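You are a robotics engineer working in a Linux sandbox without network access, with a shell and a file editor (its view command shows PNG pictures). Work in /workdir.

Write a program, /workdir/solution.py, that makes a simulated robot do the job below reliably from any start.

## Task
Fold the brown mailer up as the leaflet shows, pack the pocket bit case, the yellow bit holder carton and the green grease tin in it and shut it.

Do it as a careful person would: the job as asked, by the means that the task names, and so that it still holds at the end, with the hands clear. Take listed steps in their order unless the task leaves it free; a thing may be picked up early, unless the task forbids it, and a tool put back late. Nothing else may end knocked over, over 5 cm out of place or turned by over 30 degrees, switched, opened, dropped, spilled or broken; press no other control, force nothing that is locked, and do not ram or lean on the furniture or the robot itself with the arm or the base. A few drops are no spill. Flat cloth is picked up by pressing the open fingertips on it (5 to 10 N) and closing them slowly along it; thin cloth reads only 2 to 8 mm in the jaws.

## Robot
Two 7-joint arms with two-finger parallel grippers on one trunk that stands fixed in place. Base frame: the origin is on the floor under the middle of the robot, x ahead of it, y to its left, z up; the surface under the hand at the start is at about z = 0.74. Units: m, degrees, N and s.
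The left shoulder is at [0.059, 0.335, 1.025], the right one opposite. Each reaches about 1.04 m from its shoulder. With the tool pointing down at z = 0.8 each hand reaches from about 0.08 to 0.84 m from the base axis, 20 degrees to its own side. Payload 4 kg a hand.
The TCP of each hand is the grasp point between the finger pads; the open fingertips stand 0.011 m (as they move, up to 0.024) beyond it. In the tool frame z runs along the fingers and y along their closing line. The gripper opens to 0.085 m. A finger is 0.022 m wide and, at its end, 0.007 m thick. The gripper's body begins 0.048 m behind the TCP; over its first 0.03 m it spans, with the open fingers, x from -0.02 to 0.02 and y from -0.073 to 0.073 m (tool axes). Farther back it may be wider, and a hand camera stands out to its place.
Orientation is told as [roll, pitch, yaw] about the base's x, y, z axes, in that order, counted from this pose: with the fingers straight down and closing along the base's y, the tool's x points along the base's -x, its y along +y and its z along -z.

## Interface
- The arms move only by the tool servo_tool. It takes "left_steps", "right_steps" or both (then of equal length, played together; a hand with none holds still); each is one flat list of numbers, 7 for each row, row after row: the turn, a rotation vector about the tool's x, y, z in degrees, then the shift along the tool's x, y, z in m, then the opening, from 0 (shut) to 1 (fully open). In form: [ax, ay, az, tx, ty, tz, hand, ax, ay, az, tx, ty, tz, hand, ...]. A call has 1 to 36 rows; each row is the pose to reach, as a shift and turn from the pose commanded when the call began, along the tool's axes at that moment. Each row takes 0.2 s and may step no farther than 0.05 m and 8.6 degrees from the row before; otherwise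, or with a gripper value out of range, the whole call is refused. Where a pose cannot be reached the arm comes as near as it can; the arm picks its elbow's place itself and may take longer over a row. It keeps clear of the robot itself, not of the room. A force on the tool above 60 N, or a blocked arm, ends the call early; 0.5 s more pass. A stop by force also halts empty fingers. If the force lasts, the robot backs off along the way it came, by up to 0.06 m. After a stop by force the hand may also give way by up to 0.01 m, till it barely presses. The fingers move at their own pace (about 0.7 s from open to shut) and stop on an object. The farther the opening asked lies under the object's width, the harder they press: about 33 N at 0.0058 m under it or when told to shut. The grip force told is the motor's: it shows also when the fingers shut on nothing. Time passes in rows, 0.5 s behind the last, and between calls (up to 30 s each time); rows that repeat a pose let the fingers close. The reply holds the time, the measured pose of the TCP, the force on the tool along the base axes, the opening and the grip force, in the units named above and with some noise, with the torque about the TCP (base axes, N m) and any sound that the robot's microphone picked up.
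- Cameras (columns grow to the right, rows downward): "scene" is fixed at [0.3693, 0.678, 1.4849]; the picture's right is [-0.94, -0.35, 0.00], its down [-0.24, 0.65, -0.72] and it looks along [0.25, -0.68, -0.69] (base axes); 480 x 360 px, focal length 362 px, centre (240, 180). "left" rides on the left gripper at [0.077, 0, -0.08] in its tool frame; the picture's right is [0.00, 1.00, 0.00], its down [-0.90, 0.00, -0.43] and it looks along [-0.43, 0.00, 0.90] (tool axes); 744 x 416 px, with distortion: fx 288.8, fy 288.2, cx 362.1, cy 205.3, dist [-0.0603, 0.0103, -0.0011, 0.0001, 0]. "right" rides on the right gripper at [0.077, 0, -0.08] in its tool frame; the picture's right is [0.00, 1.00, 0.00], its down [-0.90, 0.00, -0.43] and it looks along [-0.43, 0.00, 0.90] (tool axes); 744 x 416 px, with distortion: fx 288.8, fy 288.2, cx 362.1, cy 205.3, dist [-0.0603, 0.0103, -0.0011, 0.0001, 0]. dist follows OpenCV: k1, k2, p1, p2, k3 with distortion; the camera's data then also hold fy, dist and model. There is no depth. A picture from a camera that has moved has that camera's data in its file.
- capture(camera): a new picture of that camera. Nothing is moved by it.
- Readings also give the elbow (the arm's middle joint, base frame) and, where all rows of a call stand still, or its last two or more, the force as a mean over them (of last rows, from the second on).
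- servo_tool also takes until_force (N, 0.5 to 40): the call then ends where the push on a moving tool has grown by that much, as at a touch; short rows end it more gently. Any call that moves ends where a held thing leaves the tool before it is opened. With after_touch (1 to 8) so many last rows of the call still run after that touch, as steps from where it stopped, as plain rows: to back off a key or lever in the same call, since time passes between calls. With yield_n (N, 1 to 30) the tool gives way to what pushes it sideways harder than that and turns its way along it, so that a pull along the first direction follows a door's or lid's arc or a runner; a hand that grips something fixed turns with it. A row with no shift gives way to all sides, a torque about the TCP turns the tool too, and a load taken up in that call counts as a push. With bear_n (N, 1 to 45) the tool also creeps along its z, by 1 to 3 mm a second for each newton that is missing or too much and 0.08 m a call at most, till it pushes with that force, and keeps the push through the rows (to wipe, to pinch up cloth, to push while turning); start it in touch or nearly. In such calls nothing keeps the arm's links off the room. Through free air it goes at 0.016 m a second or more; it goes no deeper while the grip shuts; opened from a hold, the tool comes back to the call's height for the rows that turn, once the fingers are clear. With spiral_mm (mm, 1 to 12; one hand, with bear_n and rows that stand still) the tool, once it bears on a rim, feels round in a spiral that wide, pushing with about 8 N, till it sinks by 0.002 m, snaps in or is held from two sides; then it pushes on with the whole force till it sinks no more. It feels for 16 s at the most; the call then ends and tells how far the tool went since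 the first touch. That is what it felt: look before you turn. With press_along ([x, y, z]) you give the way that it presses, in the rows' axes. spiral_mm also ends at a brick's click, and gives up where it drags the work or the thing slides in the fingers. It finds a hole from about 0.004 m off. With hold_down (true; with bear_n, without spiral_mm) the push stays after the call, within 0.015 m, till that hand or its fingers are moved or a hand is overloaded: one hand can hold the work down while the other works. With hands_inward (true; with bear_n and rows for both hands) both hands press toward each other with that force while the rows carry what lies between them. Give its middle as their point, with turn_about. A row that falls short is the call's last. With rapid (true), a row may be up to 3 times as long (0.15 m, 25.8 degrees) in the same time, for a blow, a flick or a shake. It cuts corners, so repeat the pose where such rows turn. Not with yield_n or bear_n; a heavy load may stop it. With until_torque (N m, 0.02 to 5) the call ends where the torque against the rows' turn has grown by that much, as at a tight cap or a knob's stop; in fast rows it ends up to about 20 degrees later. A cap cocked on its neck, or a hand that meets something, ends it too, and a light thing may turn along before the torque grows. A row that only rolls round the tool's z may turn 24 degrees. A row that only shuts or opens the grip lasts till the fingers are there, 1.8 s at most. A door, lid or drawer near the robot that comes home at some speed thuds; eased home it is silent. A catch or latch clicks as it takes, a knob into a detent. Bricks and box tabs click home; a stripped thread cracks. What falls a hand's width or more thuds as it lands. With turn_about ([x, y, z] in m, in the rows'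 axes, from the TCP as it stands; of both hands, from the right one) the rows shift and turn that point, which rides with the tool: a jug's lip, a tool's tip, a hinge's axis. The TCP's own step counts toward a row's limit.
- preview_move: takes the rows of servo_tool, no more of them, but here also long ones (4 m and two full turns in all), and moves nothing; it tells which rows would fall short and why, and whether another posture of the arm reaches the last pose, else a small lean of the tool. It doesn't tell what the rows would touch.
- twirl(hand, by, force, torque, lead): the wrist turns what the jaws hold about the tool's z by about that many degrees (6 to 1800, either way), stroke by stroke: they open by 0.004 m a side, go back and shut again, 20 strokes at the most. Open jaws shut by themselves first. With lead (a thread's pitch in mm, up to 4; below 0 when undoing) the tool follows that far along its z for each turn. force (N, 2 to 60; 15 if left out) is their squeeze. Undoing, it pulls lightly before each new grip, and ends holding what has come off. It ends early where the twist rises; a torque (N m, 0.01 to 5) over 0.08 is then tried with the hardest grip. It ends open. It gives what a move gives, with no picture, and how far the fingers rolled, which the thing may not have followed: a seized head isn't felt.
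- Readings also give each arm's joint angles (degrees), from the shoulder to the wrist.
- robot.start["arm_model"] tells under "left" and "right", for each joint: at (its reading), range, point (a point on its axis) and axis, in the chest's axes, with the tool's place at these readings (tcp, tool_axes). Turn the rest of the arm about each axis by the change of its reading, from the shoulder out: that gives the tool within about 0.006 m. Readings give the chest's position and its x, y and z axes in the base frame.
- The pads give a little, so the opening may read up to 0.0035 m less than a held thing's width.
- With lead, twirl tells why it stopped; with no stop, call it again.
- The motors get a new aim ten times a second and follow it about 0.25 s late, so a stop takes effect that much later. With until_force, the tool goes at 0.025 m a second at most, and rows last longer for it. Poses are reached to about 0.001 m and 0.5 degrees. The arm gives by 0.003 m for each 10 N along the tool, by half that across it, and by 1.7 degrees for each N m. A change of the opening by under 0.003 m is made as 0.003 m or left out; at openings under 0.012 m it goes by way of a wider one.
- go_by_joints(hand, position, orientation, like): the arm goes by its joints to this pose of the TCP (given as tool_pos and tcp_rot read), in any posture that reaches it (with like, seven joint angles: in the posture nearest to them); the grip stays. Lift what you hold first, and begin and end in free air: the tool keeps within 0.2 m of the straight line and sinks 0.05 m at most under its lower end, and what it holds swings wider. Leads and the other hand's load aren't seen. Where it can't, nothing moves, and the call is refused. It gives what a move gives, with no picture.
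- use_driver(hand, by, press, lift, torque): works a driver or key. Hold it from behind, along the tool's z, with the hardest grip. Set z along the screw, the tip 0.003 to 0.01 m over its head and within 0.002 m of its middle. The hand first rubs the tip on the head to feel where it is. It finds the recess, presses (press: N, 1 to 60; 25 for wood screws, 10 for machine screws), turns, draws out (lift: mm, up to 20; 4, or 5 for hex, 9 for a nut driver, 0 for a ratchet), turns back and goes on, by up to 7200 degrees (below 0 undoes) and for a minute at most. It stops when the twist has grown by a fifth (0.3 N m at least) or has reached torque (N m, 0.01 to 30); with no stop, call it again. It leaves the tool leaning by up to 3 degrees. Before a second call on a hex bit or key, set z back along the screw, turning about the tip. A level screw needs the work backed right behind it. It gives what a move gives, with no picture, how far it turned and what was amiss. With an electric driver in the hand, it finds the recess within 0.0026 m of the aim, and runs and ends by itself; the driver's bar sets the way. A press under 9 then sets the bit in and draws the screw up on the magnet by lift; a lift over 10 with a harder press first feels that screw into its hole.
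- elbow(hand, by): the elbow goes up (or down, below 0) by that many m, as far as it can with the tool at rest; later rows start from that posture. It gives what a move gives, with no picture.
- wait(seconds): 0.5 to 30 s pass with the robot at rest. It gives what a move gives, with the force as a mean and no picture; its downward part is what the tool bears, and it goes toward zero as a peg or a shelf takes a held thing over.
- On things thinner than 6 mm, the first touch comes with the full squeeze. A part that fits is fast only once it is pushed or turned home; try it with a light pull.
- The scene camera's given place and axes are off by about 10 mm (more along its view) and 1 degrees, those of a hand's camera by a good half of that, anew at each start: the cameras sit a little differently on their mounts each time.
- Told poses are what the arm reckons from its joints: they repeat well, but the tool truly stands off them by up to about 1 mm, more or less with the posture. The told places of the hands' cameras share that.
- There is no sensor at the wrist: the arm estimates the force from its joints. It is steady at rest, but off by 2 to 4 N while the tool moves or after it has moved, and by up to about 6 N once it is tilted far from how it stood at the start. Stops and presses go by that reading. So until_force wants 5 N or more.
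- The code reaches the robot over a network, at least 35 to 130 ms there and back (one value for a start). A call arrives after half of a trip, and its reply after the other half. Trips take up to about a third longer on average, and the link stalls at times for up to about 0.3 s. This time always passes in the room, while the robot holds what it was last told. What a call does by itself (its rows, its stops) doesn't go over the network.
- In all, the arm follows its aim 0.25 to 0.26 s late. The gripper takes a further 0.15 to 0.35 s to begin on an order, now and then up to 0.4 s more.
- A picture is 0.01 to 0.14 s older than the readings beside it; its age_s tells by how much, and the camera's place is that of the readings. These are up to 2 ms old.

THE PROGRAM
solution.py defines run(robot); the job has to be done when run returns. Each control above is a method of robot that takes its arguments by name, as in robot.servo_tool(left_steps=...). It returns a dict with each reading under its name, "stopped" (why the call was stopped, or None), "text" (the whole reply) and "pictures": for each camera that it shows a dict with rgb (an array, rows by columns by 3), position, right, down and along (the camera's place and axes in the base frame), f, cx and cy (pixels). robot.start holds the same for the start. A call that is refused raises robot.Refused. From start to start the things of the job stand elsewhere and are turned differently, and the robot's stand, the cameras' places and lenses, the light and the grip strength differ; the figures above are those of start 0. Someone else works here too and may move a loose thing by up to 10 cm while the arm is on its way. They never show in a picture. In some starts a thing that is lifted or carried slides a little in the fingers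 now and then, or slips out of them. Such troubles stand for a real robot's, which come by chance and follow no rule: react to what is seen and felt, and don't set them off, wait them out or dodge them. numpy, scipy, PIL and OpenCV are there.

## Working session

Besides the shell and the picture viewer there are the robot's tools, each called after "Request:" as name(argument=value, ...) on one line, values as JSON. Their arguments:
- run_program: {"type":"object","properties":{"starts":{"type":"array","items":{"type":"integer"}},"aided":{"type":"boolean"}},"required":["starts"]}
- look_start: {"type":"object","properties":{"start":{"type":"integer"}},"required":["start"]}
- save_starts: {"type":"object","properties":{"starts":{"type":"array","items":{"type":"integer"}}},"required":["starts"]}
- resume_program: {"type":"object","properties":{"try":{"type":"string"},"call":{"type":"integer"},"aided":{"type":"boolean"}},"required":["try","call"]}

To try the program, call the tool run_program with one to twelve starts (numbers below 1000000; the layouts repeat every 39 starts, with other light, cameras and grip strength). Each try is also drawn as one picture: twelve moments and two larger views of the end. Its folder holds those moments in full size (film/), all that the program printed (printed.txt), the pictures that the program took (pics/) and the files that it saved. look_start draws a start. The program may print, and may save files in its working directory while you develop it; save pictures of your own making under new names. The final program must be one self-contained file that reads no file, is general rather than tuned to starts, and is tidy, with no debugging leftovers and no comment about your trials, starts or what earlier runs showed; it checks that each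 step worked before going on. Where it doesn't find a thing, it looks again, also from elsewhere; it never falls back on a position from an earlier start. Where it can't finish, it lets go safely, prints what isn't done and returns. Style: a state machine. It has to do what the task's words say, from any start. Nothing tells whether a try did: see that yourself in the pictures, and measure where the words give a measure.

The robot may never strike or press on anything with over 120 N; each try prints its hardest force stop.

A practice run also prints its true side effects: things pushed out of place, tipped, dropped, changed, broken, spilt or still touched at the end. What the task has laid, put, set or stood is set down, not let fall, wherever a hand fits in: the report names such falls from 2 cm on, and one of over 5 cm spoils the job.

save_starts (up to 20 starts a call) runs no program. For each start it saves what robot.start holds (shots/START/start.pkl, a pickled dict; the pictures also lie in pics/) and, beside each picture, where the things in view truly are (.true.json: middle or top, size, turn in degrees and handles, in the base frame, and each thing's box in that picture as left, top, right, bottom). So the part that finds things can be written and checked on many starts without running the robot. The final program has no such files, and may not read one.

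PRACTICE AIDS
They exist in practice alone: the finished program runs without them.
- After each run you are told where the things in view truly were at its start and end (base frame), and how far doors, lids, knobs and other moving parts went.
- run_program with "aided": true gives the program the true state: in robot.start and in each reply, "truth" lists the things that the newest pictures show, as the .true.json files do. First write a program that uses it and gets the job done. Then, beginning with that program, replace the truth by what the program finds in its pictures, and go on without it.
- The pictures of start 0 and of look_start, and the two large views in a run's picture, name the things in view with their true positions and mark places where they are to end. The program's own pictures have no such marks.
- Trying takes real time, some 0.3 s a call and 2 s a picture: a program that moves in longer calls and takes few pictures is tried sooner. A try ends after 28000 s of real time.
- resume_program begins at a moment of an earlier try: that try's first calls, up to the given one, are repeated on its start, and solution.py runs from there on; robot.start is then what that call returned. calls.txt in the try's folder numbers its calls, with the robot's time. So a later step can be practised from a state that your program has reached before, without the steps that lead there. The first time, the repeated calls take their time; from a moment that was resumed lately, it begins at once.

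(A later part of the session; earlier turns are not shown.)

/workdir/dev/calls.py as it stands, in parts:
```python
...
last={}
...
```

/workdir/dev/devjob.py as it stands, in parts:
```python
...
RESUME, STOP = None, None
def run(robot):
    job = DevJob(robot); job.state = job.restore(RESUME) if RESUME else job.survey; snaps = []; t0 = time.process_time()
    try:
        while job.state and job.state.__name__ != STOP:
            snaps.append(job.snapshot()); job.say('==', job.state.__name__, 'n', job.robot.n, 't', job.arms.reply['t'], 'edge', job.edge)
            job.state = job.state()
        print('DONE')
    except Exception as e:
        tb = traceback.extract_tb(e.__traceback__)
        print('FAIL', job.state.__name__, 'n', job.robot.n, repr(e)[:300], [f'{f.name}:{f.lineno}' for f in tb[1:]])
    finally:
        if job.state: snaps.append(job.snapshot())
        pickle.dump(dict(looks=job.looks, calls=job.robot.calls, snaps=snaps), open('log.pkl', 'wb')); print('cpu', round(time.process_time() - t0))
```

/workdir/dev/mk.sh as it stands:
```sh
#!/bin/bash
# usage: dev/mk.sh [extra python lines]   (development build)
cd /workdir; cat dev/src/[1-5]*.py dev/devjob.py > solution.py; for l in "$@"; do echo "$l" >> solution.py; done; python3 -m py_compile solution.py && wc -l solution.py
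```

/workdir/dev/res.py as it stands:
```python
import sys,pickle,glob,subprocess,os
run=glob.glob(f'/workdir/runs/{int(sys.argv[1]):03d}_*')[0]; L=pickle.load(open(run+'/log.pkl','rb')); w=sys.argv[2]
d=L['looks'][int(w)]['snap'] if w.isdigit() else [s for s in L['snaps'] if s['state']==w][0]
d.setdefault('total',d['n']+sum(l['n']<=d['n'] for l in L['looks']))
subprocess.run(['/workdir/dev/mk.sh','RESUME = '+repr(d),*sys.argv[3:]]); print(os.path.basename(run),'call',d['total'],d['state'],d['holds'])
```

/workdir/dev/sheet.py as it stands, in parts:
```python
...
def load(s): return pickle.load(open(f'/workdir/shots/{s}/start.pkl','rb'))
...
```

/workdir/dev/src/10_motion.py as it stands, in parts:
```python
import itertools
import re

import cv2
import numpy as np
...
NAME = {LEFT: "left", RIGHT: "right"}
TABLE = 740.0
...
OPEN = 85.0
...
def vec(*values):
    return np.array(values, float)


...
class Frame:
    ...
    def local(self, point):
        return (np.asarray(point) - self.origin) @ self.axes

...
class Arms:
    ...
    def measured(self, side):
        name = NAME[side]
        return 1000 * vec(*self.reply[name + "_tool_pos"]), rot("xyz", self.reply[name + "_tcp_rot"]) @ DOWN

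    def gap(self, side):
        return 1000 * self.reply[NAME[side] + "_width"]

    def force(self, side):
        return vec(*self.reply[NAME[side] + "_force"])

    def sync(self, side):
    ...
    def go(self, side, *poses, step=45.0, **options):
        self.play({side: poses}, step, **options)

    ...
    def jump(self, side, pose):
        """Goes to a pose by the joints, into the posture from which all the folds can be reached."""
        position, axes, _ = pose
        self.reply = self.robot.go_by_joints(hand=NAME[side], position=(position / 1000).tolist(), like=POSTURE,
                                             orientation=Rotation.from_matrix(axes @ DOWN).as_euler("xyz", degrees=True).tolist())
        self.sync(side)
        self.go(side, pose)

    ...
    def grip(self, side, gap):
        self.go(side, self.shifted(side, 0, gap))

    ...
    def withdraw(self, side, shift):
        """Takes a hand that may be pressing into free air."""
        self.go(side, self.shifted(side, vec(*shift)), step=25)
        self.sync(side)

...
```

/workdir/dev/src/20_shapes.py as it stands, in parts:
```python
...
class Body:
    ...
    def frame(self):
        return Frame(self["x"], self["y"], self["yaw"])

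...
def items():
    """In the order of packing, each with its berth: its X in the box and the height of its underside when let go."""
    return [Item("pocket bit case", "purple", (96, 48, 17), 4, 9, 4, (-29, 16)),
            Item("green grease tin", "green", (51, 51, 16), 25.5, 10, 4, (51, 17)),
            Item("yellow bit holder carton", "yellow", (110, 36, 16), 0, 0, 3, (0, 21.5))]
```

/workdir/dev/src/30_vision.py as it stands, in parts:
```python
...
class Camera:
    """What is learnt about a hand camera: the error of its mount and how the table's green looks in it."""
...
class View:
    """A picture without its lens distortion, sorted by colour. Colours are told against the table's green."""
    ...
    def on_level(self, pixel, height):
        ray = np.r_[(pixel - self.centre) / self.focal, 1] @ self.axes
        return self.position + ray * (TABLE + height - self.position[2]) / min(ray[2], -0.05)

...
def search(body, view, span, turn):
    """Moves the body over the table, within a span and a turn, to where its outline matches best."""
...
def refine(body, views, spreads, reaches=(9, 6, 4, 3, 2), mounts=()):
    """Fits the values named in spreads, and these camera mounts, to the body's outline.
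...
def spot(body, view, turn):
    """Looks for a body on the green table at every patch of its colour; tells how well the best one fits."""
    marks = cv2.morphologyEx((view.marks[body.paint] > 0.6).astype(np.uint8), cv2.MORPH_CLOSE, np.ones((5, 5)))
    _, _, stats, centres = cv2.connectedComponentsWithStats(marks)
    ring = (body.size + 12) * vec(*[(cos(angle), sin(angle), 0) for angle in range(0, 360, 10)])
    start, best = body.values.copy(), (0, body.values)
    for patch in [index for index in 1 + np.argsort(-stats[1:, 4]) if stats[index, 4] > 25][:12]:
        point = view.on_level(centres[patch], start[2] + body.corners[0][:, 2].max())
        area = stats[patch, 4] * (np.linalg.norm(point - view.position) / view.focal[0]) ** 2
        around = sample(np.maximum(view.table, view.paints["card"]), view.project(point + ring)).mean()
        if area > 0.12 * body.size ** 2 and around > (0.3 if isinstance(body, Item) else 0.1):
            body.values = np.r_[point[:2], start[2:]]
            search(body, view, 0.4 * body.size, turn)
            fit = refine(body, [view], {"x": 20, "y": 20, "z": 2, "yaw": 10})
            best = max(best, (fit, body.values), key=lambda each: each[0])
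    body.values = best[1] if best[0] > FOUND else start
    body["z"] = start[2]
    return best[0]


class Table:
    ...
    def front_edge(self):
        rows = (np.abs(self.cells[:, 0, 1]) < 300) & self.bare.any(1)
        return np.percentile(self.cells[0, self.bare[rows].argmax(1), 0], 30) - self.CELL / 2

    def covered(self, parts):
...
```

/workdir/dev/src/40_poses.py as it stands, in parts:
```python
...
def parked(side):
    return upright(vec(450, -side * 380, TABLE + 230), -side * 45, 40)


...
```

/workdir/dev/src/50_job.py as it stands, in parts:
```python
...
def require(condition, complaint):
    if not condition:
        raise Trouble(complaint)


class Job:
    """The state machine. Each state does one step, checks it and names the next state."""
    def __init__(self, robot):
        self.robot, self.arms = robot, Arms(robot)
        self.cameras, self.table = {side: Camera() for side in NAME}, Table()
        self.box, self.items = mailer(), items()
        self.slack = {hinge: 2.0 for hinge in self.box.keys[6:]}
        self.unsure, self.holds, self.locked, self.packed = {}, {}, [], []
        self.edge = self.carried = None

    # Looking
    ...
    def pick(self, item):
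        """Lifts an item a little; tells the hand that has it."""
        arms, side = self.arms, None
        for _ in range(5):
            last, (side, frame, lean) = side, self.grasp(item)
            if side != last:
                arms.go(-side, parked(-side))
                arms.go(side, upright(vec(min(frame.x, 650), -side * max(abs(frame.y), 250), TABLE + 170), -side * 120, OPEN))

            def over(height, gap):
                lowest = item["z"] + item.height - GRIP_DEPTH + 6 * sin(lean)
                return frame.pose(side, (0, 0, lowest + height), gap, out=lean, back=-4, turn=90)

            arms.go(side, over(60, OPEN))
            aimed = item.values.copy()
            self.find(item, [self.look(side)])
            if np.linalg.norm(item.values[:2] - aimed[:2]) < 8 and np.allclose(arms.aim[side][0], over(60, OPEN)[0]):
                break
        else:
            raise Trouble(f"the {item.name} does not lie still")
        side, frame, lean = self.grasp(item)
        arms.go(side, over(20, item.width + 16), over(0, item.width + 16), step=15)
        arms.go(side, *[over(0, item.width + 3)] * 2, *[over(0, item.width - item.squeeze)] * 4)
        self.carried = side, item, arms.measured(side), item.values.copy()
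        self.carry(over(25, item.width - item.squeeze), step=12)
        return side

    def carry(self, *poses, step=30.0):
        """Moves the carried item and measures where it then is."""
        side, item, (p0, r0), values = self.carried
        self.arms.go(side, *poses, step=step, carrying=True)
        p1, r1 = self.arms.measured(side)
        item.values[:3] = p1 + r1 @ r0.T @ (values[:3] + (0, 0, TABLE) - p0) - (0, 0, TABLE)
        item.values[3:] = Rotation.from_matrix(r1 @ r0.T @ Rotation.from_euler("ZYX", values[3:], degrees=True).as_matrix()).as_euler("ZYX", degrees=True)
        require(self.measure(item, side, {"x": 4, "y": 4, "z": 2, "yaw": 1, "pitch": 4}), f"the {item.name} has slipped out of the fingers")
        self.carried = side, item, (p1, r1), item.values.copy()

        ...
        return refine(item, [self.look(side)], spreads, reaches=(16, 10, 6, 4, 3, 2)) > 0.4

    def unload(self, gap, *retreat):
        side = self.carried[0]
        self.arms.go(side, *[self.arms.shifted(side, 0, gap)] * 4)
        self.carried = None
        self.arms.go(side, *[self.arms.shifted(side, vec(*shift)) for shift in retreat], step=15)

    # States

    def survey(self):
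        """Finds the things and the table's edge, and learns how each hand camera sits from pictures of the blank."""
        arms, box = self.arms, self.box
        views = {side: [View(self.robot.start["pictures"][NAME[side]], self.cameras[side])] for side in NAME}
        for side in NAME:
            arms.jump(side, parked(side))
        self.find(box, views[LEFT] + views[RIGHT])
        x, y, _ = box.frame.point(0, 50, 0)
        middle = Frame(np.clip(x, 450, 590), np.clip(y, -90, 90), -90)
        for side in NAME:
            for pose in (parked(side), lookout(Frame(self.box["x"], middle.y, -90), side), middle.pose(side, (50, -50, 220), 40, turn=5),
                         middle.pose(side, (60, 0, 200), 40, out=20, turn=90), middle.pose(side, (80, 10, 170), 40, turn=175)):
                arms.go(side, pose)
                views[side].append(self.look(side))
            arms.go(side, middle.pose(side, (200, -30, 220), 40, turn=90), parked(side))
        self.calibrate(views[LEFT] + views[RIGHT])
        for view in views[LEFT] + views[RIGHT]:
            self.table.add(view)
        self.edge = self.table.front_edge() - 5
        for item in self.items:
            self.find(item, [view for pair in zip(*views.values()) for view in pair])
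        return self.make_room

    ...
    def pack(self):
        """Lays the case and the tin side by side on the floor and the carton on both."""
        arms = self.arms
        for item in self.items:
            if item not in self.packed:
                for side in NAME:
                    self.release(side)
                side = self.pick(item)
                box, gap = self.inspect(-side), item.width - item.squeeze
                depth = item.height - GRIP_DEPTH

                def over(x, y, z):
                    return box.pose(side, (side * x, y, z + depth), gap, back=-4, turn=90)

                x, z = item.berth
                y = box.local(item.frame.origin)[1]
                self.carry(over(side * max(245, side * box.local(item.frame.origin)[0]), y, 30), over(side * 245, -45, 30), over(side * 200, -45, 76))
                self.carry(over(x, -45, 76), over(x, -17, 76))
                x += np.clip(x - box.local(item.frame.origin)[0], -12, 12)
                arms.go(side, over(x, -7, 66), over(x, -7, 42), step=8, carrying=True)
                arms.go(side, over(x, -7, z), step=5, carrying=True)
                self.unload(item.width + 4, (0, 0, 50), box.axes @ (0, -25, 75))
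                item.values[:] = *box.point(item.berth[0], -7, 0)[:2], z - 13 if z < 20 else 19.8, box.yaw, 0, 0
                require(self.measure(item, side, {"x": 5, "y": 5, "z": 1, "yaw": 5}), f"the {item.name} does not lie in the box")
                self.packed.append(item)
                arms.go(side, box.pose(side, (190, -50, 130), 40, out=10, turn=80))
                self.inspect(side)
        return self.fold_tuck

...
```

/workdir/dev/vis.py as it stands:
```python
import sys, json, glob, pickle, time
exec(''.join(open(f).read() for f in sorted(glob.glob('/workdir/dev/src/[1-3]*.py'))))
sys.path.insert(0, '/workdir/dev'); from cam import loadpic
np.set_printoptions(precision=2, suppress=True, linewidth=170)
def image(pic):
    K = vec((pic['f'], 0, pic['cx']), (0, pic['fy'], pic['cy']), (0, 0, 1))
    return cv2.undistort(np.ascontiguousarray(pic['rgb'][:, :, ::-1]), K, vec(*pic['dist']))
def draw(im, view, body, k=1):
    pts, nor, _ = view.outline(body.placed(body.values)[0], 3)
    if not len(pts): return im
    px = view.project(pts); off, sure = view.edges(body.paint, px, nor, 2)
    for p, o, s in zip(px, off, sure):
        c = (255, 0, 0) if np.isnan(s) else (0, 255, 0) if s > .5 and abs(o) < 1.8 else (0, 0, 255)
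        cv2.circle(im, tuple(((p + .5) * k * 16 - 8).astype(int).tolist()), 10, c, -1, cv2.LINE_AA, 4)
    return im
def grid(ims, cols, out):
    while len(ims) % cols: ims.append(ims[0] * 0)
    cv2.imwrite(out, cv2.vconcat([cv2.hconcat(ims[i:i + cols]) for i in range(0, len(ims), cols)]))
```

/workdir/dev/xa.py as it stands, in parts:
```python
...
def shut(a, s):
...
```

View /tmp/m.png

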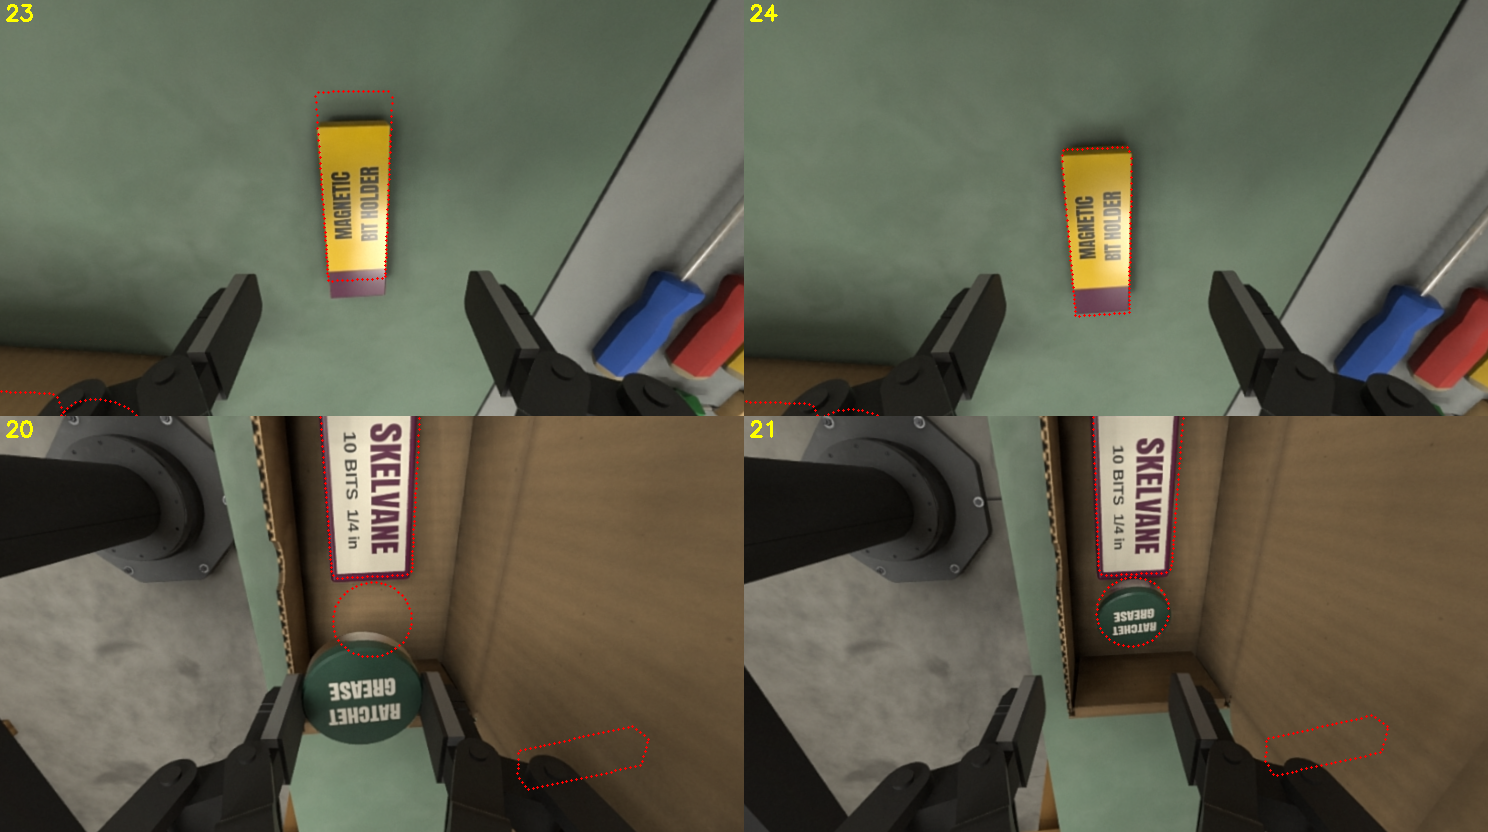

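```bash
cd /workdir && cat > /tmp/d1.py <<'E'
exec(open('/workdir/dev/vis.py').read())
L=pickle.load(open('/workdir/runs/049_start3/log.pkl','rb'))['looks']
l=L[23]; cam=Camera(); cam.mount[:]=l['mount']; cam.green=l['green']
pic=dict(l['pic'],rgb=cv2.imdecode(l['png'],1)[:,:,::-1]); v=View(pic,cam)
it=items()[2]; it.values[:]=l['items'][2]; print(it.values)
marks=cv2.morphologyEx((v.marks['yellow']>0.6).astype(np.uint8),cv2.MORPH_CLOSE,np.ones((5,5)))
_,_,st,ce=cv2.connectedComponentsWithStats(marks); print(st,ce)
p=v.on_level(ce[1],16); print(p)
it.values[:2]=p[:2]; search(it,v,.4*it.size,90); print(it.values)
print(refine(it,[v],{"x":20,"y":20,"z":2,"yaw":10}),it.values)
cv2.imwrite('/tmp/m.png',np.hstack([v.paints['yellow'],v.marks['yellow']])*255)
E
python3 /tmp/d1.py
```

```text
[ 734.03 -223.17    0.     11.05    0.      0.  ]
[[     0      0    744    416 304406]
 [   318    121     72    149   4836]
 [   726    346     18     27    262]] [[371.54 208.  ]
 [349.23 167.95]
 [737.48 360.18]]
[ 766.55 -214.29  756.  ]
[ 748.55 -220.29    0.     11.05    0.      0.  ]
0.6046511627906976 [ 748.62 -220.68   -3.18   10.45   -0.      0.  ][ WARN:0@0.311] global loadsave.cpp:1063 imwrite_ Unsupported depth image for selected encoder is fallbacked to CV_8U.
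```

View /tmp/m.png

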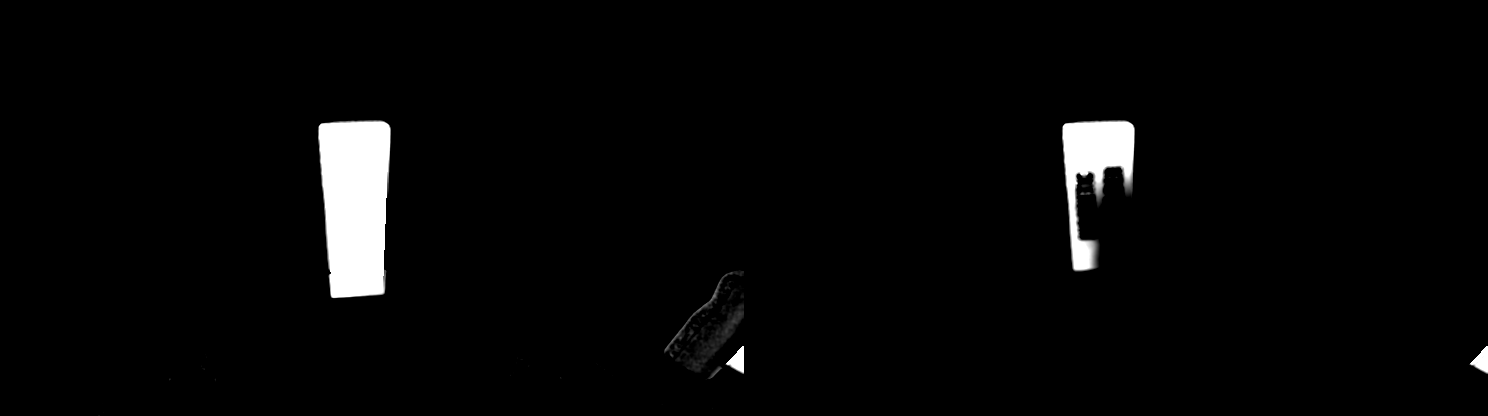

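```bash
cd /workdir && python3 - <<'E'
import re
p='dev/src/30_vision.py'; s=open(p).read()
s=s.replace("search(body, view, 0.4 * body.size, turn)","search(body, view, max(0.4 * body.size, 42), turn)")
open(p,'w').write(s)
p='dev/src/20_shapes.py'; s=open(p).read()
s=s.replace("(-29, 16)","(-28, 16)").replace("(51, 17)","(50, 17)")
open(p,'w').write(s)
p='dev/src/50_job.py'; s=open(p).read()
s=s.replace('''{"x": 4, "y": 4, "z": 2, "yaw": 1, "pitch": 4}''','''{"x": 4, "y": 4, "z": 0.3, "yaw": 1, "pitch": 2}''')
s=s.replace('''                x += np.clip(x - box.local(item.frame.origin)[0], -12, 12)
                arms.go(side, over(x, -7, 66), over(x, -7, 42), step=8, carrying=True)
                arms.go(side, over(x, -7, z), step=5, carrying=True)
''','''                aside, slid = 6 * np.sign(x), box.local(item.frame.origin)[0] - x
                x -= slid * (abs(slid) > 4)
                arms.go(side, over(x + aside, -7, 66), over(x + aside, -7, 42), step=8, carrying=True)
                arms.go(side, over(x + aside, -7, z), over(x, -7, z), step=4, carrying=True)
''')
open(p,'w').write(s)
E
python3 - <<'E'
import pickle
L=pickle.load(open('/workdir/runs/049_start3/log.pkl','rb'))
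k=L['calls'][-1]['known']
for n in k:
    if 'inside' in n or n in('brown mailer','pocket bit case','green grease tin','yellow bit holder carton'): print(k[n])
print(list(k))
E
python3 dev/res.py 49 pack
```

```text
{'name': 'brown mailer', 'centre': [0.544, -0.008, 0.741], 'size': [0.196, 0.103, 0.003], 'yaw': -91.0, 'tilt': 0, 'foot_top_z': [0.74, 0.743]}
{'name': 'pocket bit case', 'centre': [0.537, 0.019, 0.751], 'size': [0.096, 0.048, 0.017], 'yaw': -90.0, 'tilt': 0, 'foot_top_z': [0.743, 0.76]}
{'name': 'brown mailer inside', 'top': [0.548, -0.009, 0.743], 'size': [0.152, 0.076], 'yaw': -91.0}
{'name': 'yellow bit holder carton', 'centre': [0.735, -0.223, 0.748], 'size': [0.11, 0.036, 0.016], 'yaw': 11.0, 'tilt': 0, 'foot_top_z': [0.74, 0.756]}
{'name': 'green grease tin', 'centre': [0.536, -0.055, 0.759], 'size': [0.051, 0.051, 0.016], 'yaw': -176.0, 'tilt': 20, 'foot_top_z': [0.742, 0.776]}
['brown mailer', 'pocket bit case', 'brown mailer inside', 'yellow bit holder carton', 'green grease tin', 'brown mailer left lid wing', 'brown mailer left back ear', 'brown mailer lid', 'brown mailer tuck flap', 'brown mailer left front ear', 'brown mailer left outer wall', 'brown mailer back wall', 'brown mailer left wall top', 'brown mailer left inner wall', 'brown mailer front wall', 'brown mailer right lid wing', 'brown mailer right inner wall', 'brown mailer right wall top', 'brown mailer right outer wall', 'brown mailer right front ear', 'brown mailer right back ear', 'orange stubby screwdriver', 'blue screwdriver', 'red screwdriver']
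1169 solution.py
049_start3 call 246 pack {1: 'side'}
```

Request:
resume_program(try="049_start3", call=246, aided=true)

```text
start 3: the program ran to its end; ended at 738 s after 132 calls; force stops 0; side effects: none; picture: runs/050_start3/film.png
truly, at the start (base frame, m): brown mailer middle [0.6, 0.086, 0.741], turned -82.0 degrees; pocket bit case middle [0.603, 0.362, 0.748], turned -171.0 degrees; brown mailer inside top [0.604, 0.087, 0.743], turned -82.0 degrees; yellow bit holder carton middle [0.787, -0.091, 0.748], turned 10.0 degrees; green grease tin middle [0.511, -0.199, 0.748], turned -178.0 degrees; brown mailer right inner wall middle [0.625, -0.104, 0.741], turned to -0.0 degrees (shut 90.0, open 0.0); brown mailer right front ear middle [0.537, -0.041, 0.741], turned to -0.0 degrees (shut 90.0, open 0.0); brown mailer left inner wall middle [0.574, 0.276, 0.741], turned to -0.0 degrees (shut 90.0, open 0.0); brown mailer right wall top middle [0.621, -0.072, 0.741], turned to -0.0 degrees (shut 90.0, open 0.0); brown mailer left wall top middle [0.578, 0.244, 0.741], turned to -0.0 degrees (shut 90.0, open 0.0); brown mailer right outer wall middle [0.617, -0.04, 0.741], turned to -0.0 degrees (shut 90.0, open 0.0); brown mailer left outer wall middle [0.583, 0.212, 0.741], turned to -0.0 degrees (shut 90.0, open 0.0); brown mailer left front ear middle [0.506, 0.192, 0.741], turned to -0.0 degrees (shut 90.0, open 0.0); brown mailer left back ear middle [0.662, 0.213, 0.741], turned to 0.0 degrees (shut 90.0, open 0.0); brown mailer right back ear middle [0.694, -0.02, 0.741], turned to 0.0 degrees (shut 90.0, open 0.0); brown mailer front wall middle [0.52, 0.075, 0.741], turned to 0.0 degrees (shut 90.0, open 0.0)
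truly, at the end (base frame, m): brown mailer middle [0.547, -0.007, 0.741], turned -91.0 degrees; pocket bit case middle [0.542, 0.015, 0.751], turned -90.0 degrees; brown mailer inside top [0.551, -0.007, 0.743], turned -91.0 degrees; yellow bit holder carton middle [0.542, -0.008, 0.768], turned 90.0 degrees; green grease tin middle [0.542, -0.058, 0.751], turned -179.0 degrees; brown mailer right wall top middle [0.545, -0.102, 0.799], turned to 92.4 degrees (shut 90.0, open 0.0); brown mailer left wall top middle [0.55, 0.088, 0.799], turned to 93.4 degrees (shut 90.0, open 0.0); brown mailer right outer wall middle [0.545, -0.106, 0.771], turned to 89.5 degrees (shut 90.0, open 0.0); brown mailer left outer wall middle [0.55, 0.091, 0.771], turned to 89.5 degrees (shut 90.0, open 0.0); brown mailer right lid wing middle [0.546, -0.093, 0.776], turned to 93.3 degrees (shut 90.0, open 0.0); brown mailer right inner wall middle [0.545, -0.098, 0.771], turned to 86.9 degrees (shut 90.0, open 0.0); brown mailer left lid wing middle [0.55, 0.079, 0.776], turned to 93.4 degrees (shut 90.0, open 0.0); brown mailer left inner wall middle [0.55, 0.084, 0.771], turned to 85.8 degrees (shut 90.0, open 0.0); brown mailer right back ear middle [0.573, -0.103, 0.769], turned to 89.5 degrees (shut 90.0, open 0.0); brown mailer lid middle [0.548, -0.007, 0.797], turned to 91.4 degrees (shut 90.0, open 0.0); brown mailer front wall middle [0.495, -0.006, 0.77], turned to 89.2 degrees (shut 90.0, open 0.0)
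truly, parts that move: brown mailer right inner wall turns from 90 (shut) to 0 (open) degrees: -0 at the start, -0 to 110.1 on the way, 86.9 at the end; brown mailer right front ear turns from 90 (shut) to 0 (open) degrees: -0 at the start, -0 to 90.1 on the way, 89.4 at the end; brown mailer left inner wall turns from 90 (shut) to 0 (open) degrees: -0 at the start, -0 to 110.5 on the way, 85.8 at the end; brown mailer right wall top turns from 90 (shut) to 0 (open) degrees: -0 at the start, -0 to 99 on the way, 92.4 at the end; brown mailer left wall top turns from 90 (shut) to 0 (open) degrees: -0 at the start, -0 to 98.4 on the way, 93.4 at the end; brown mailer right outer wall turns from 90 (shut) to 0 (open) degrees: -0 at the start, -0 to 90.4 on the way, 89.5 at the end; brown mailer left outer wall turns from 90 (shut) to 0 (open) degrees: -0 at the start, -0 to 90.4 on the way, 89.5 at the end; brown mailer left front ear turns from 90 (shut) to 0 (open) degrees: -0 at the start, -0 to 90.1 on the way, 89.4 at the end
DONE
cpu 3
```

```bash
cd /workdir && cat runs/050_start3/log.txt; python3 dev/calls.py 50 255 340 | cut -c1-200
```

```text
== pack n 200 t 487.3 edge 450.0
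#0 n206 find purple at [603. 362.   8.] tilt 0 err [-0.2 -0.5  0.5] -0.4 pitch 0.0 
#1 n209 measure True purple at [603. 362.  34.] tilt 0 err [-0.5 -1.  -0.9] -0.4 pitch 0.8 
#2 n210 pack r  at 543 -9 -91 err -0.2 -1.8 -0.2 |
#3 n211 measure True purple at [502. 191.  84.] tilt 0 err [-0.4  0.6 -1. ] -0.3 pitch 0.7 
#4 n212 measure True purple at [527.  19.  84.] tilt 0 err [-0.7  0.7 -2.1] -0.4 pitch 0.5 
#5 n216 measure True purple at [537.  18.  11.] tilt 0 err [-0.1  0.4 -0.9] -0.1 pitch -0.0 
#6 n218 pack l  at 544 -9 -91 err -1.2 -1.4 -0.3 |
#7 n221 find green at [ 613. -268.    8.] tilt 0 err [-1.9 -0.7  0. ] 0.0 pitch -0.0 
#8 n224 measure True green at [ 611. -268.   34.] tilt 0 err [-1.1 -1.2 -0.7] 0.0 pitch -0.6 
#9 n225 pack l  at 544 -9 -91 err -1.0 -1.5 -0.4 |
#10 n226 measure True green at [ 495. -207.   85.] tilt 0 err [-0.9 -1.6 -0.7] 0.0 pitch -0.4 
#11 n227 measure True green at [526. -57.  86.] tilt 0 err [-0.6 -2.  -1.3] 0.0 pitch 1.2 
#12 n231 measure True green at [536. -58.  11.] tilt 0 err [-1.4 -3.   0.8] 0.0 pitch 0.0 
#13 n233 pack r  at 543 -9 -91 err -0.9 -2.2 -0.5 |
#14 n236 find yellow at [ 735. -223.    8.] tilt 0 err [-1.5 -1.1  0. ] -0.2 pitch -0.0 
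#15 n239 measure True yellow at [ 735. -223.   33.] tilt 0 err [-0.7 -0.6  0.4] -0.3 pitch -1.3 
#16 n240 pack l  at 543 -9 -91 err -0.6 -2.5 -0.1 |
#17 n241 measure True yellow at [ 495. -205.   84.] tilt 0 err [-1.3 -2.6 -0. ] 0.0 pitch -0.9 
#18 n242 measure True yellow at [526.  -6.  84.] tilt 0 err [-1.2 -1.8 -0.1] 0.4 pitch -1.0 
#19 n246 measure True yellow at [536.  -6.  28.] tilt 0 err [ 0.3 -1.7 -0.1] 0.4 pitch -0.0 
#20 n248 pack r  at 543 -9 -91 err -0.7 -2.1 -0.5 |
== fold_tuck n 248 t 593.6 edge 450.0
#21 n249 fold_tuck l  at 543 -9 -91 err -1.1 -2.1 -0.1 |
#22 n253 fold_tuck r  at 543 -9 -91 err -0.9 -2.1 -0.4 |
#23 n261 fold_tuck r  at 545 -9 -91 err -0.4 -2.5 0.2 | T61-0
== fold_wings n 261 t 632.9 edge 450.0
#24 n262 fold_wings r  at 545 -9 -91 err -0.3 -2.4 0.2 |
#25 n267 fold_wings r  at 546 -9 -91 err -1.3 -2.1 0.3 | rw93-0
#26 n271 fold_wings r  at 545 -9 -91 err 0.2 -1.8 0.4 |
#27 n275 fold_wings l  at 546 -7 -91 err -0.8 -1.2 0.1 |
#28 n280 fold_wings l  at 547 -7 -91 err -0.5 -1.0 -0.3 | lw94-2
== shut_lid n 280 t 683.6 edge 450.0
#29 n284 shut_lid l  at 547 -7 -91 err -0.6 -0.7 -0.2 |
#30 n287 shut_lid r  at 547 -7 -91 err -0.6 -2.2 -0.4 |
#31 n300 shut_lid r  at 547 -7 -91 err -0.8 -1.6 -0.6 | L91+1
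255 t613 fold_:1022 r[52 53 186] g2.7 F[2 4 0] m 543 -9 -91 t0 L0 T2
256 t618 fold_:1023 r[52 24 149] g3.1 F[-2 3 2] m 546 -9 -90 t0 L2 T110
257 t622 fold_:1024 m 546 -10 -90 t0 
258 t625 fold_:1025 r[51 27 172] g2.7 F[0 2 1] m 545 -9 -91 t0 T61
259 t626 fold_:1026 r[52 27 172] g30.0 F[0 2 1] m 545 -9 -91 t0 
260 t628 fold_:1027 r[220 18 200] g0.0 F[1 1 -2] m 545 -9 -91 t0 
261 t633 inspe:622 r[215 -43 185] g38.2 F[1 2 0] m 545 -9 -91 t0 
262 t634 inspe:622 r[214 -42 185] g38.2 F[1 2 0] m 545 -9 -91 t0 
263 t637 fold_:1039 r[169 83 113] g0.0 F[-1 3 1] m 545 -9 -91 t0 
264 t643 fold_:1040 r[59 47 113] g33.9 F[1 2 0] m 545 -9 -91 t0 L-1 rw144
265 t645 fold_:1041 r[53 50 113] g7.4 F[-1 4 3] m 546 -9 -91 t0 rw172
266 t649 fold_:1042 r[189 39 113] g44.9 F[0 3 0] m 546 -9 -91 t0 rw93
267 t651 inspe:622 r[215 -42 186] g41.7 F[1 1 0] m 546 -9 -91 t0 
268 t652 relea:667 l[-95 -8 19] g40.6 F[2 -1 -3] m 545 -9 -91 t0 
269 t654 relea:668 l[-95 -64 115] g40.6 F[0 -1 -2] m 545 -9 -91 t0 
270 t657 relea:669 l[-214 -47 185] g40.6 F[0 -1 -1] m 545 -9 -91 t0 
271 t658 inspe:622 r[215 -40 185] g41.7 F[1 1 0] m 545 -9 -91 t0 
272 t661 hold:658 r[93 -6 30] g41.7 F[0 1 0] m 545 -9 -91 t0 
273 t663 hold:659 r[96 -6 30] g9.7 F[0 1 1] m 546 -7 -91 t0 
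274 t664 hold:661 r[96 -6 30] g9.7 F[1 -1 10] m 546 -7 -91 t0 
275 t665 inspe:622 l[-213 -50 185] g40.6 F[0 -2 -1] m 546 -7 -91 t0 
276 t669 fold_:1039 l[-170 84 113] g0.0 F[2 0 0] m 546 -7 -91 t0 
277 t676 fold_:1040 l[-60 47 113] g33.5 F[0 -1 -1] m 547 -7 -91 t0 lw142
278 t678 fold_:1041 l[-54 50 114] g7.4 F[2 -3 4] m 547 -7 -91 t0 lw172
279 t682 fold_:1042 l[-190 40 113] g44.9 F[0 -3 -1] m 547 -7 -91 t0 lw94
280 t684 inspe:622 l[-215 -50 184] g41.0 F[2 -3 1] m 547 -7 -91 t0 
281 t685 relea:667 r[96 -8 25] g40.6 F[0 1 0] m 547 -7 -91 t0 
282 t687 relea:668 r[96 -64 120] g40.6 F[1 1 -1] m 547 -7 -91 t0 
283 t690 relea:669 r[216 -40 185] g40.6 F[1 1 0] m 547 -7 -91 t0 
284 t690 inspe:622 l[-215 -48 184] g41.0 F[2 -3 1] m 547 -7 -91 t0 
285 t698 shut_:1054 l[-104 1 64] g70.6 F[0 -4 -1] m 547 -7 -91 t0 
286 t700 shut_:1055 l[-104 2 57] g72.9 F[-3 -7 26] m 547 -7 -91 t0 
287 t701 inspe:622 r[215 -40 185] g40.6 F[1 1 0] m 547 -7 -91 t0 
288 t704 shut_:1058 r[40 49 185] g49.5 F[0 0 -1] m 547 -7 -91 t0 
289 t707 shut_:1059 r[39 36 150] g30.4 F[1 0 2] m 547 -7 -91 t0 L2 T106
290 t714 shut_:1060 r[39 -25 76] g42.1 F[-1 -3 2] m 547 -7 -91 t0 L66
291 t716 shut_:1061 r[39 -41 80] g55.4 F[0 1 0] m 547 -7 -91 t0 
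292 t718 shut_:1062 r[39 -47 64] g55.4 F[1 0 2] m 547 -7 -91 t0 L85 T94
293 t720 shut_:1063 r[39 -41 54] g57.7 F[3 3 11] m 547 -7 -91 t0 L91 T88
294 t722 shut_:1064 r[40 -45 115] g55.0 F[2 0 -1] m 547 -7 -91 t0 
295 t725 shut_:1065 r[215 -41 185] g38.6 F[2 1 -1] m 547 -7 -91 t0 B91
296 t726 shut_:1066 l[-103 1 100] g69.4 F[0 -1 1] m 547 -7 -91 t0  !stopped in row 3 (left hand): the held thing left the tool; the comman
297 t727 shut_:1066 l[-103 1 126] g69.4 F[2 -1 0] m 547 -7 -91 t0 
298 t733 shut_:1067 l[-214 -49 186] g39.8 F[1 -2 -1] m 547 -7 -91 t0 
299 t737 shut_:1068 m 547 -7 -91 t0 
300 t738 inspe:622 r[215 -40 185] g38.6 F[2 1 -1] m 547 -7 -91 t0 
```

View /workdir/runs/050_start3/film.png

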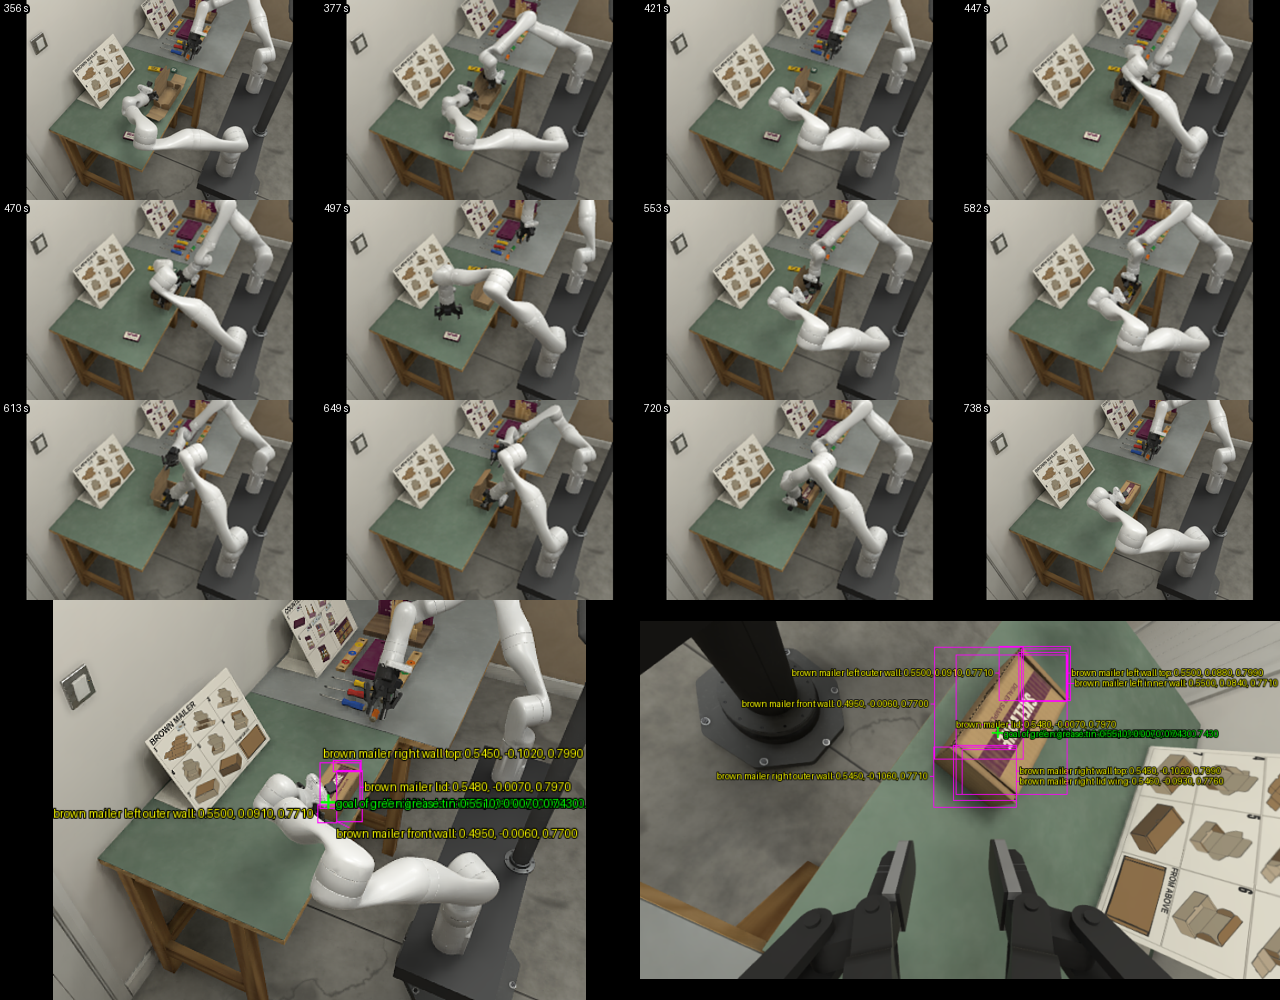

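```bash
cd /workdir && python3 - <<'E'
p='dev/src/10_motion.py'; s=open(p).read()
s=s.replace('''import itertools
import re
''','''import itertools
import re
from contextlib import suppress
''')
s=s.replace('''    def force(self, side):
        return vec(*self.reply[NAME[side] + "_force"])
''','''    def gripping(self, side):
        return self.reply[NAME[side] + "_finger_force"] > 2
''')
open(p,'w').write(s)

p='dev/src/30_vision.py'; s=open(p).read()
s=s.replace('''        rows = (np.abs(self.cells[:, 0, 1]) < 300) & self.bare.any(1)
        return np.percentile(self.cells[0, self.bare[rows].argmax(1), 0], 30) - self.CELL / 2
''','''        """The x of the table's edge; the green is made out from a little way in."""
        rows = (np.abs(self.cells[:, 0, 1]) < 300) & self.bare.any(1)
        return np.percentile(self.cells[0, self.bare[rows].argmax(1), 0], 30) - 6
''')
open(p,'w').write(s)

p='dev/src/50_job.py'; s=open(p).read()
s=s.replace("self.table.front_edge() - 5","self.table.front_edge()")
s=s.replace('''        self.edge = self.carried = None
''','''        self.edge, self.carried, self.trail = None, None, []
''')
s=s.replace('''        arms.go(side, over(20, item.width + 16), over(0, item.width + 16), step=15)
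        arms.go(side, *[over(0, item.width + 3)] * 2, *[over(0, item.width - item.squeeze)] * 4)
        self.carried = side, item, arms.measured(side), item.values.copy()
        self.carry(over(25, item.width - item.squeeze), step=12)
        return side
''','''        arms.go(side, over(20, item.width + 16), step=15)
        arms.go(side, over(0, item.width + 16), until_force=15)
        arms.go(side, *[over(0, item.width + 3)] * 2, *[over(0, item.width - item.squeeze)] * 4)
        require(arms.gripping(side), f"the fingers have missed the {item.name}")
        self.carried, self.trail = (side, item, arms.measured(side), item.values.copy()), []
        self.carry(over(25, item.width - item.squeeze), step=12)
        return side
''')
s=s.replace('''        self.arms.go(side, *poses, step=step, carrying=True)
        p1, r1 = self.arms.measured(side)
''','''        self.trail += [self.arms.aim[side], *poses[:-1]]
        self.arms.go(side, *poses, step=step, carrying=True)
        p1, r1 = self.arms.measured(side)
''')
s=s.replace('''    # States
''','''    # Recovering

    def let_go(self):
        """Puts a carried item back and takes both hands into free air, the holding hand last."""
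        arms = self.arms
        if self.carried and arms.gripping(self.carried[0]):
            with suppress(Trouble):
                arms.go(self.carried[0], *reversed(self.trail), step=12)
        for side in sorted(NAME, key=self.holds.__contains__):
            with suppress(Trouble):
                arms.grip(side, min(arms.gap(side) + 14, OPEN))
                arms.withdraw(side, -70 * arms.aim[side][1][:, 2])
            with suppress(Trouble):
                arms.withdraw(side, (0, 0, max(TABLE + 270 - arms.aim[side][0][2], 0)))
            with suppress(Trouble, self.robot.Refused):
                arms.jump(side, parked(side))
        self.carried, self.holds = None, {}

    def run(self):
        state, failures = self.survey, {}
        while state:
            try:
                state = state()
            except (Trouble, self.robot.Refused) as trouble:
                print(f"{state.__name__}: {trouble}")
                self.let_go()
                failures[state] = failures.get(state, 0) + 1
                if failures[state] > 3:
                    print(f"Not done: {state.__name__.replace('_', ' ')} and the steps after it.")
                    return
                state = self.crease_side_wall if state == self.lock_side_wall else state
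        print("The mailer is folded, packed and shut.")

    # States
''')
open(p,'w').write(s)
open('dev/src/60_run.py','w').write('''

def run(robot):
    Job(robot).run()
''')
E
python3 dev/calls.py 50 203 247 | cut -c1-120; python3 - <<'E'
import pickle
L=pickle.load(open('/workdir/runs/050_start3/log.pkl','rb'))
print([(c['n'],c['reply']['left_finger_force'],c['reply']['right_finger_force']) for c in L['calls'] if c['n']<250])
E
```

```text
203 t493 relea:669 r[215 -40 185] g40.6 F[0 2 -1] m 543 -9 -91 t0 lfe89 lo90 lt94 li85
204 t494 pick:730 r[371 -86 230] g40.6 F[2 0 0] m 543 -9 -91 t0 lbe89
205 t497 pick:731 l[-370 54 171] g85.0 F[0 -2 -1] m 543 -9 -91 t0 
206 t501 pick:737 l[-370 54 68] g85.0 F[1 0 -2] m 543 -9 -91 t0 
207 t503 pick:745 l[-372 54 9] g64.4 F[1 -1 1] m 543 -9 -91 t0 
208 t505 pick:746 l[-372 55 10] g48.4 F[1 -1 0] m 543 -9 -91 t0 
209 t506 carry:754 l[-372 54 35] g48.4 F[2 -2 -1] m 543 -9 -91 t0 
210 t508 inspe:622 r[215 -41 185] g40.6 F[1 3 -1] m 543 -9 -91 t0 
211 t514 carry:754 l[-200 -45 85] g48.4 F[1 -1 -2] m 543 -9 -91 t0 
212 t516 carry:754 l[-29 -17 84] g48.4 F[1 -1 -2] m 543 -9 -91 t0 
213 t518 pack:1005 l[-34 -8 50] g48.4 F[0 0 -2] m 543 -9 -91 t1 
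214 t521 pack:1006 l[-28 -10 25] g48.4 F[1 -1 -3] m 545 -9 -92 t0 
215 t523 unloa:766 l[-28 -8 25] g52.3 F[1 -1 -2] m 544 -9 -91 t0 L-2
216 t525 unloa:768 l[-29 -34 100] g52.6 F[2 -1 -3] m 544 -9 -91 t0 
217 t527 pack:1011 l[-190 -50 131] g40.6 F[-1 -1 -2] m 544 -9 -91 t0 
218 t530 inspe:622 l[-215 -49 185] g40.6 F[3 -2 0] m 544 -9 -91 t0 
219 t532 pick:730 l[-388 -100 231] g40.6 F[0 -2 -3] m 544 -9 -91 t0 
220 t534 pick:731 r[258 72 170] g85.0 F[1 2 0] m 544 -9 -91 t0 
221 t536 pick:737 r[259 72 67] g85.0 F[0 -1 -1] m 544 -9 -91 t0 
222 t538 pick:745 r[257 72 7] g67.5 F[1 0 0] m 544 -9 -91 t0 
223 t540 pick:746 r[257 72 7] g51.5 F[1 -1 0] m 544 -9 -91 t0 
224 t541 carry:754 r[258 72 33] g51.5 F[1 0 -1] m 544 -9 -91 t0 
225 t543 inspe:622 l[-215 -49 186] g40.6 F[2 0 0] m 544 -9 -91 t0 
226 t546 carry:754 r[199 -45 84] g51.5 F[2 0 -2] m 544 -9 -91 t0 
227 t548 carry:754 r[49 -17 84] g51.1 F[2 0 -2] m 544 -9 -91 t0 
228 t550 pack:1005 r[55 -7 51] g51.1 F[0 0 -1] m 544 -9 -91 t0 
229 t553 pack:1006 r[49 -8 25] g51.1 F[1 0 0] m 545 -9 -91 t0 
230 t554 unloa:766 r[49 -6 26] g55.4 F[1 -1 0] m 542 -9 -91 t0 
231 t557 unloa:768 r[49 -31 100] g55.4 F[1 0 0] m 543 -9 -91 t0 
232 t559 pack:1011 r[189 -49 130] g40.6 F[2 0 -1] m 543 -9 -91 t0 
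233 t561 inspe:622 r[215 -40 185] g40.6 F[1 1 -1] m 543 -9 -91 t0 
234 t562 pick:730 l[-388 -99 231] g40.6 F[1 -3 -2] m 543 -9 -91 t0 
235 t565 pick:731 r[238 112 170] g85.0 F[2 -1 -2] m 543 -9 -91 t0 
236 t567 pick:737 r[210 195 66] g85.0 F[1 0 -2] m 543 -9 -91 t0 
237 t569 pick:745 r[211 195 6] g51.9 F[1 -1 -1] m 543 -9 -91 t0 
238 t571 pick:746 r[211 195 7] g35.9 F[1 -1 -2] m 543 -9 -91 t0 
239 t572 carry:754 r[211 195 32] g35.9 F[1 0 -3] m 543 -9 -91 t0 
240 t574 inspe:622 l[-215 -49 186] g40.6 F[0 -2 -2] m 543 -9 -91 t0 
241 t580 carry:754 r[199 -45 83] g35.9 F[1 0 -1] m 543 -9 -91 t0 
242 t582 carry:754 r[-1 -17 83] g35.9 F[1 0 -1] m 543 -9 -91 t0 
243 t584 pack:1005 r[-1 -7 49] g35.9 F[1 1 0] m 543 -9 -91 t0 
244 t586 pack:1006 r[-1 -7 28] g35.9 F[1 0 -1] m 543 -9 -91 t0 
245 t588 unloa:766 r[-1 -7 29] g40.2 F[1 0 0] m 543 -9 -91 t0 
246 t590 unloa:768 r[-1 -32 104] g40.2 F[1 1 -1] m 543 -9 -91 t0 
247 t592 pack:1011 r[189 -50 130] g40.2 F[0 0 -2] m 543 -9 -91 t0 
[(201, 0.1, 0.1), (202, 0.1, 0.0), (203, 0.1, 0.1), (204, 0.1, 0.0), (205, 0.1, 0.1), (206, 0.1, 0.0), (207, 0.1, 0.1), (208, 18.9, 0.1), (209, 18.9, 0.0), (210, 18.6, 0.0), (211, 19.1, 0.1), (212, 18.2, 0.1), (213, 18.6, 0.1), (214, 18.9, 0.0), (215, 0.1, 0.1), (216, 0.1, 0.0), (217, 0.1, 0.1), (218, 0.1, 0.0), (219, 0.1, 0.0), (220, 0.0, 0.0), (221, 0.1, 0.0), (222, 0.2, 0.1), (223, 0.1, 16.9), (224, 0.0, 16.6), (225, 0.0, 16.7), (226, 0.1, 16.5), (227, 0.0, 16.2), (228, 0.1, 16.6), (229, 0.0, 16.6), (230, 0.1, 0.1), (231, 0.1, 0.1), (232, 0.0, 0.1), (233, 0.0, 0.1), (234, 0.1, 0.1), (235, 0.1, 0.0), (236, 0.0, 0.1), (237, 0.0, 0.0), (238, 0.1, 10.3), (239, 0.1, 10.2), (240, 0.0, 9.8), (241, 0.0, 9.6), (242, 0.1, 10.1), (243, 0.1, 10.3), (244, 0.1, 9.8), (245, 0.0, 0.0), (246, 0.0, 0.2), (247, 0.0, 0.1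), (248, 0.0, 0.0), (249, 0.0, 0.1)]
```

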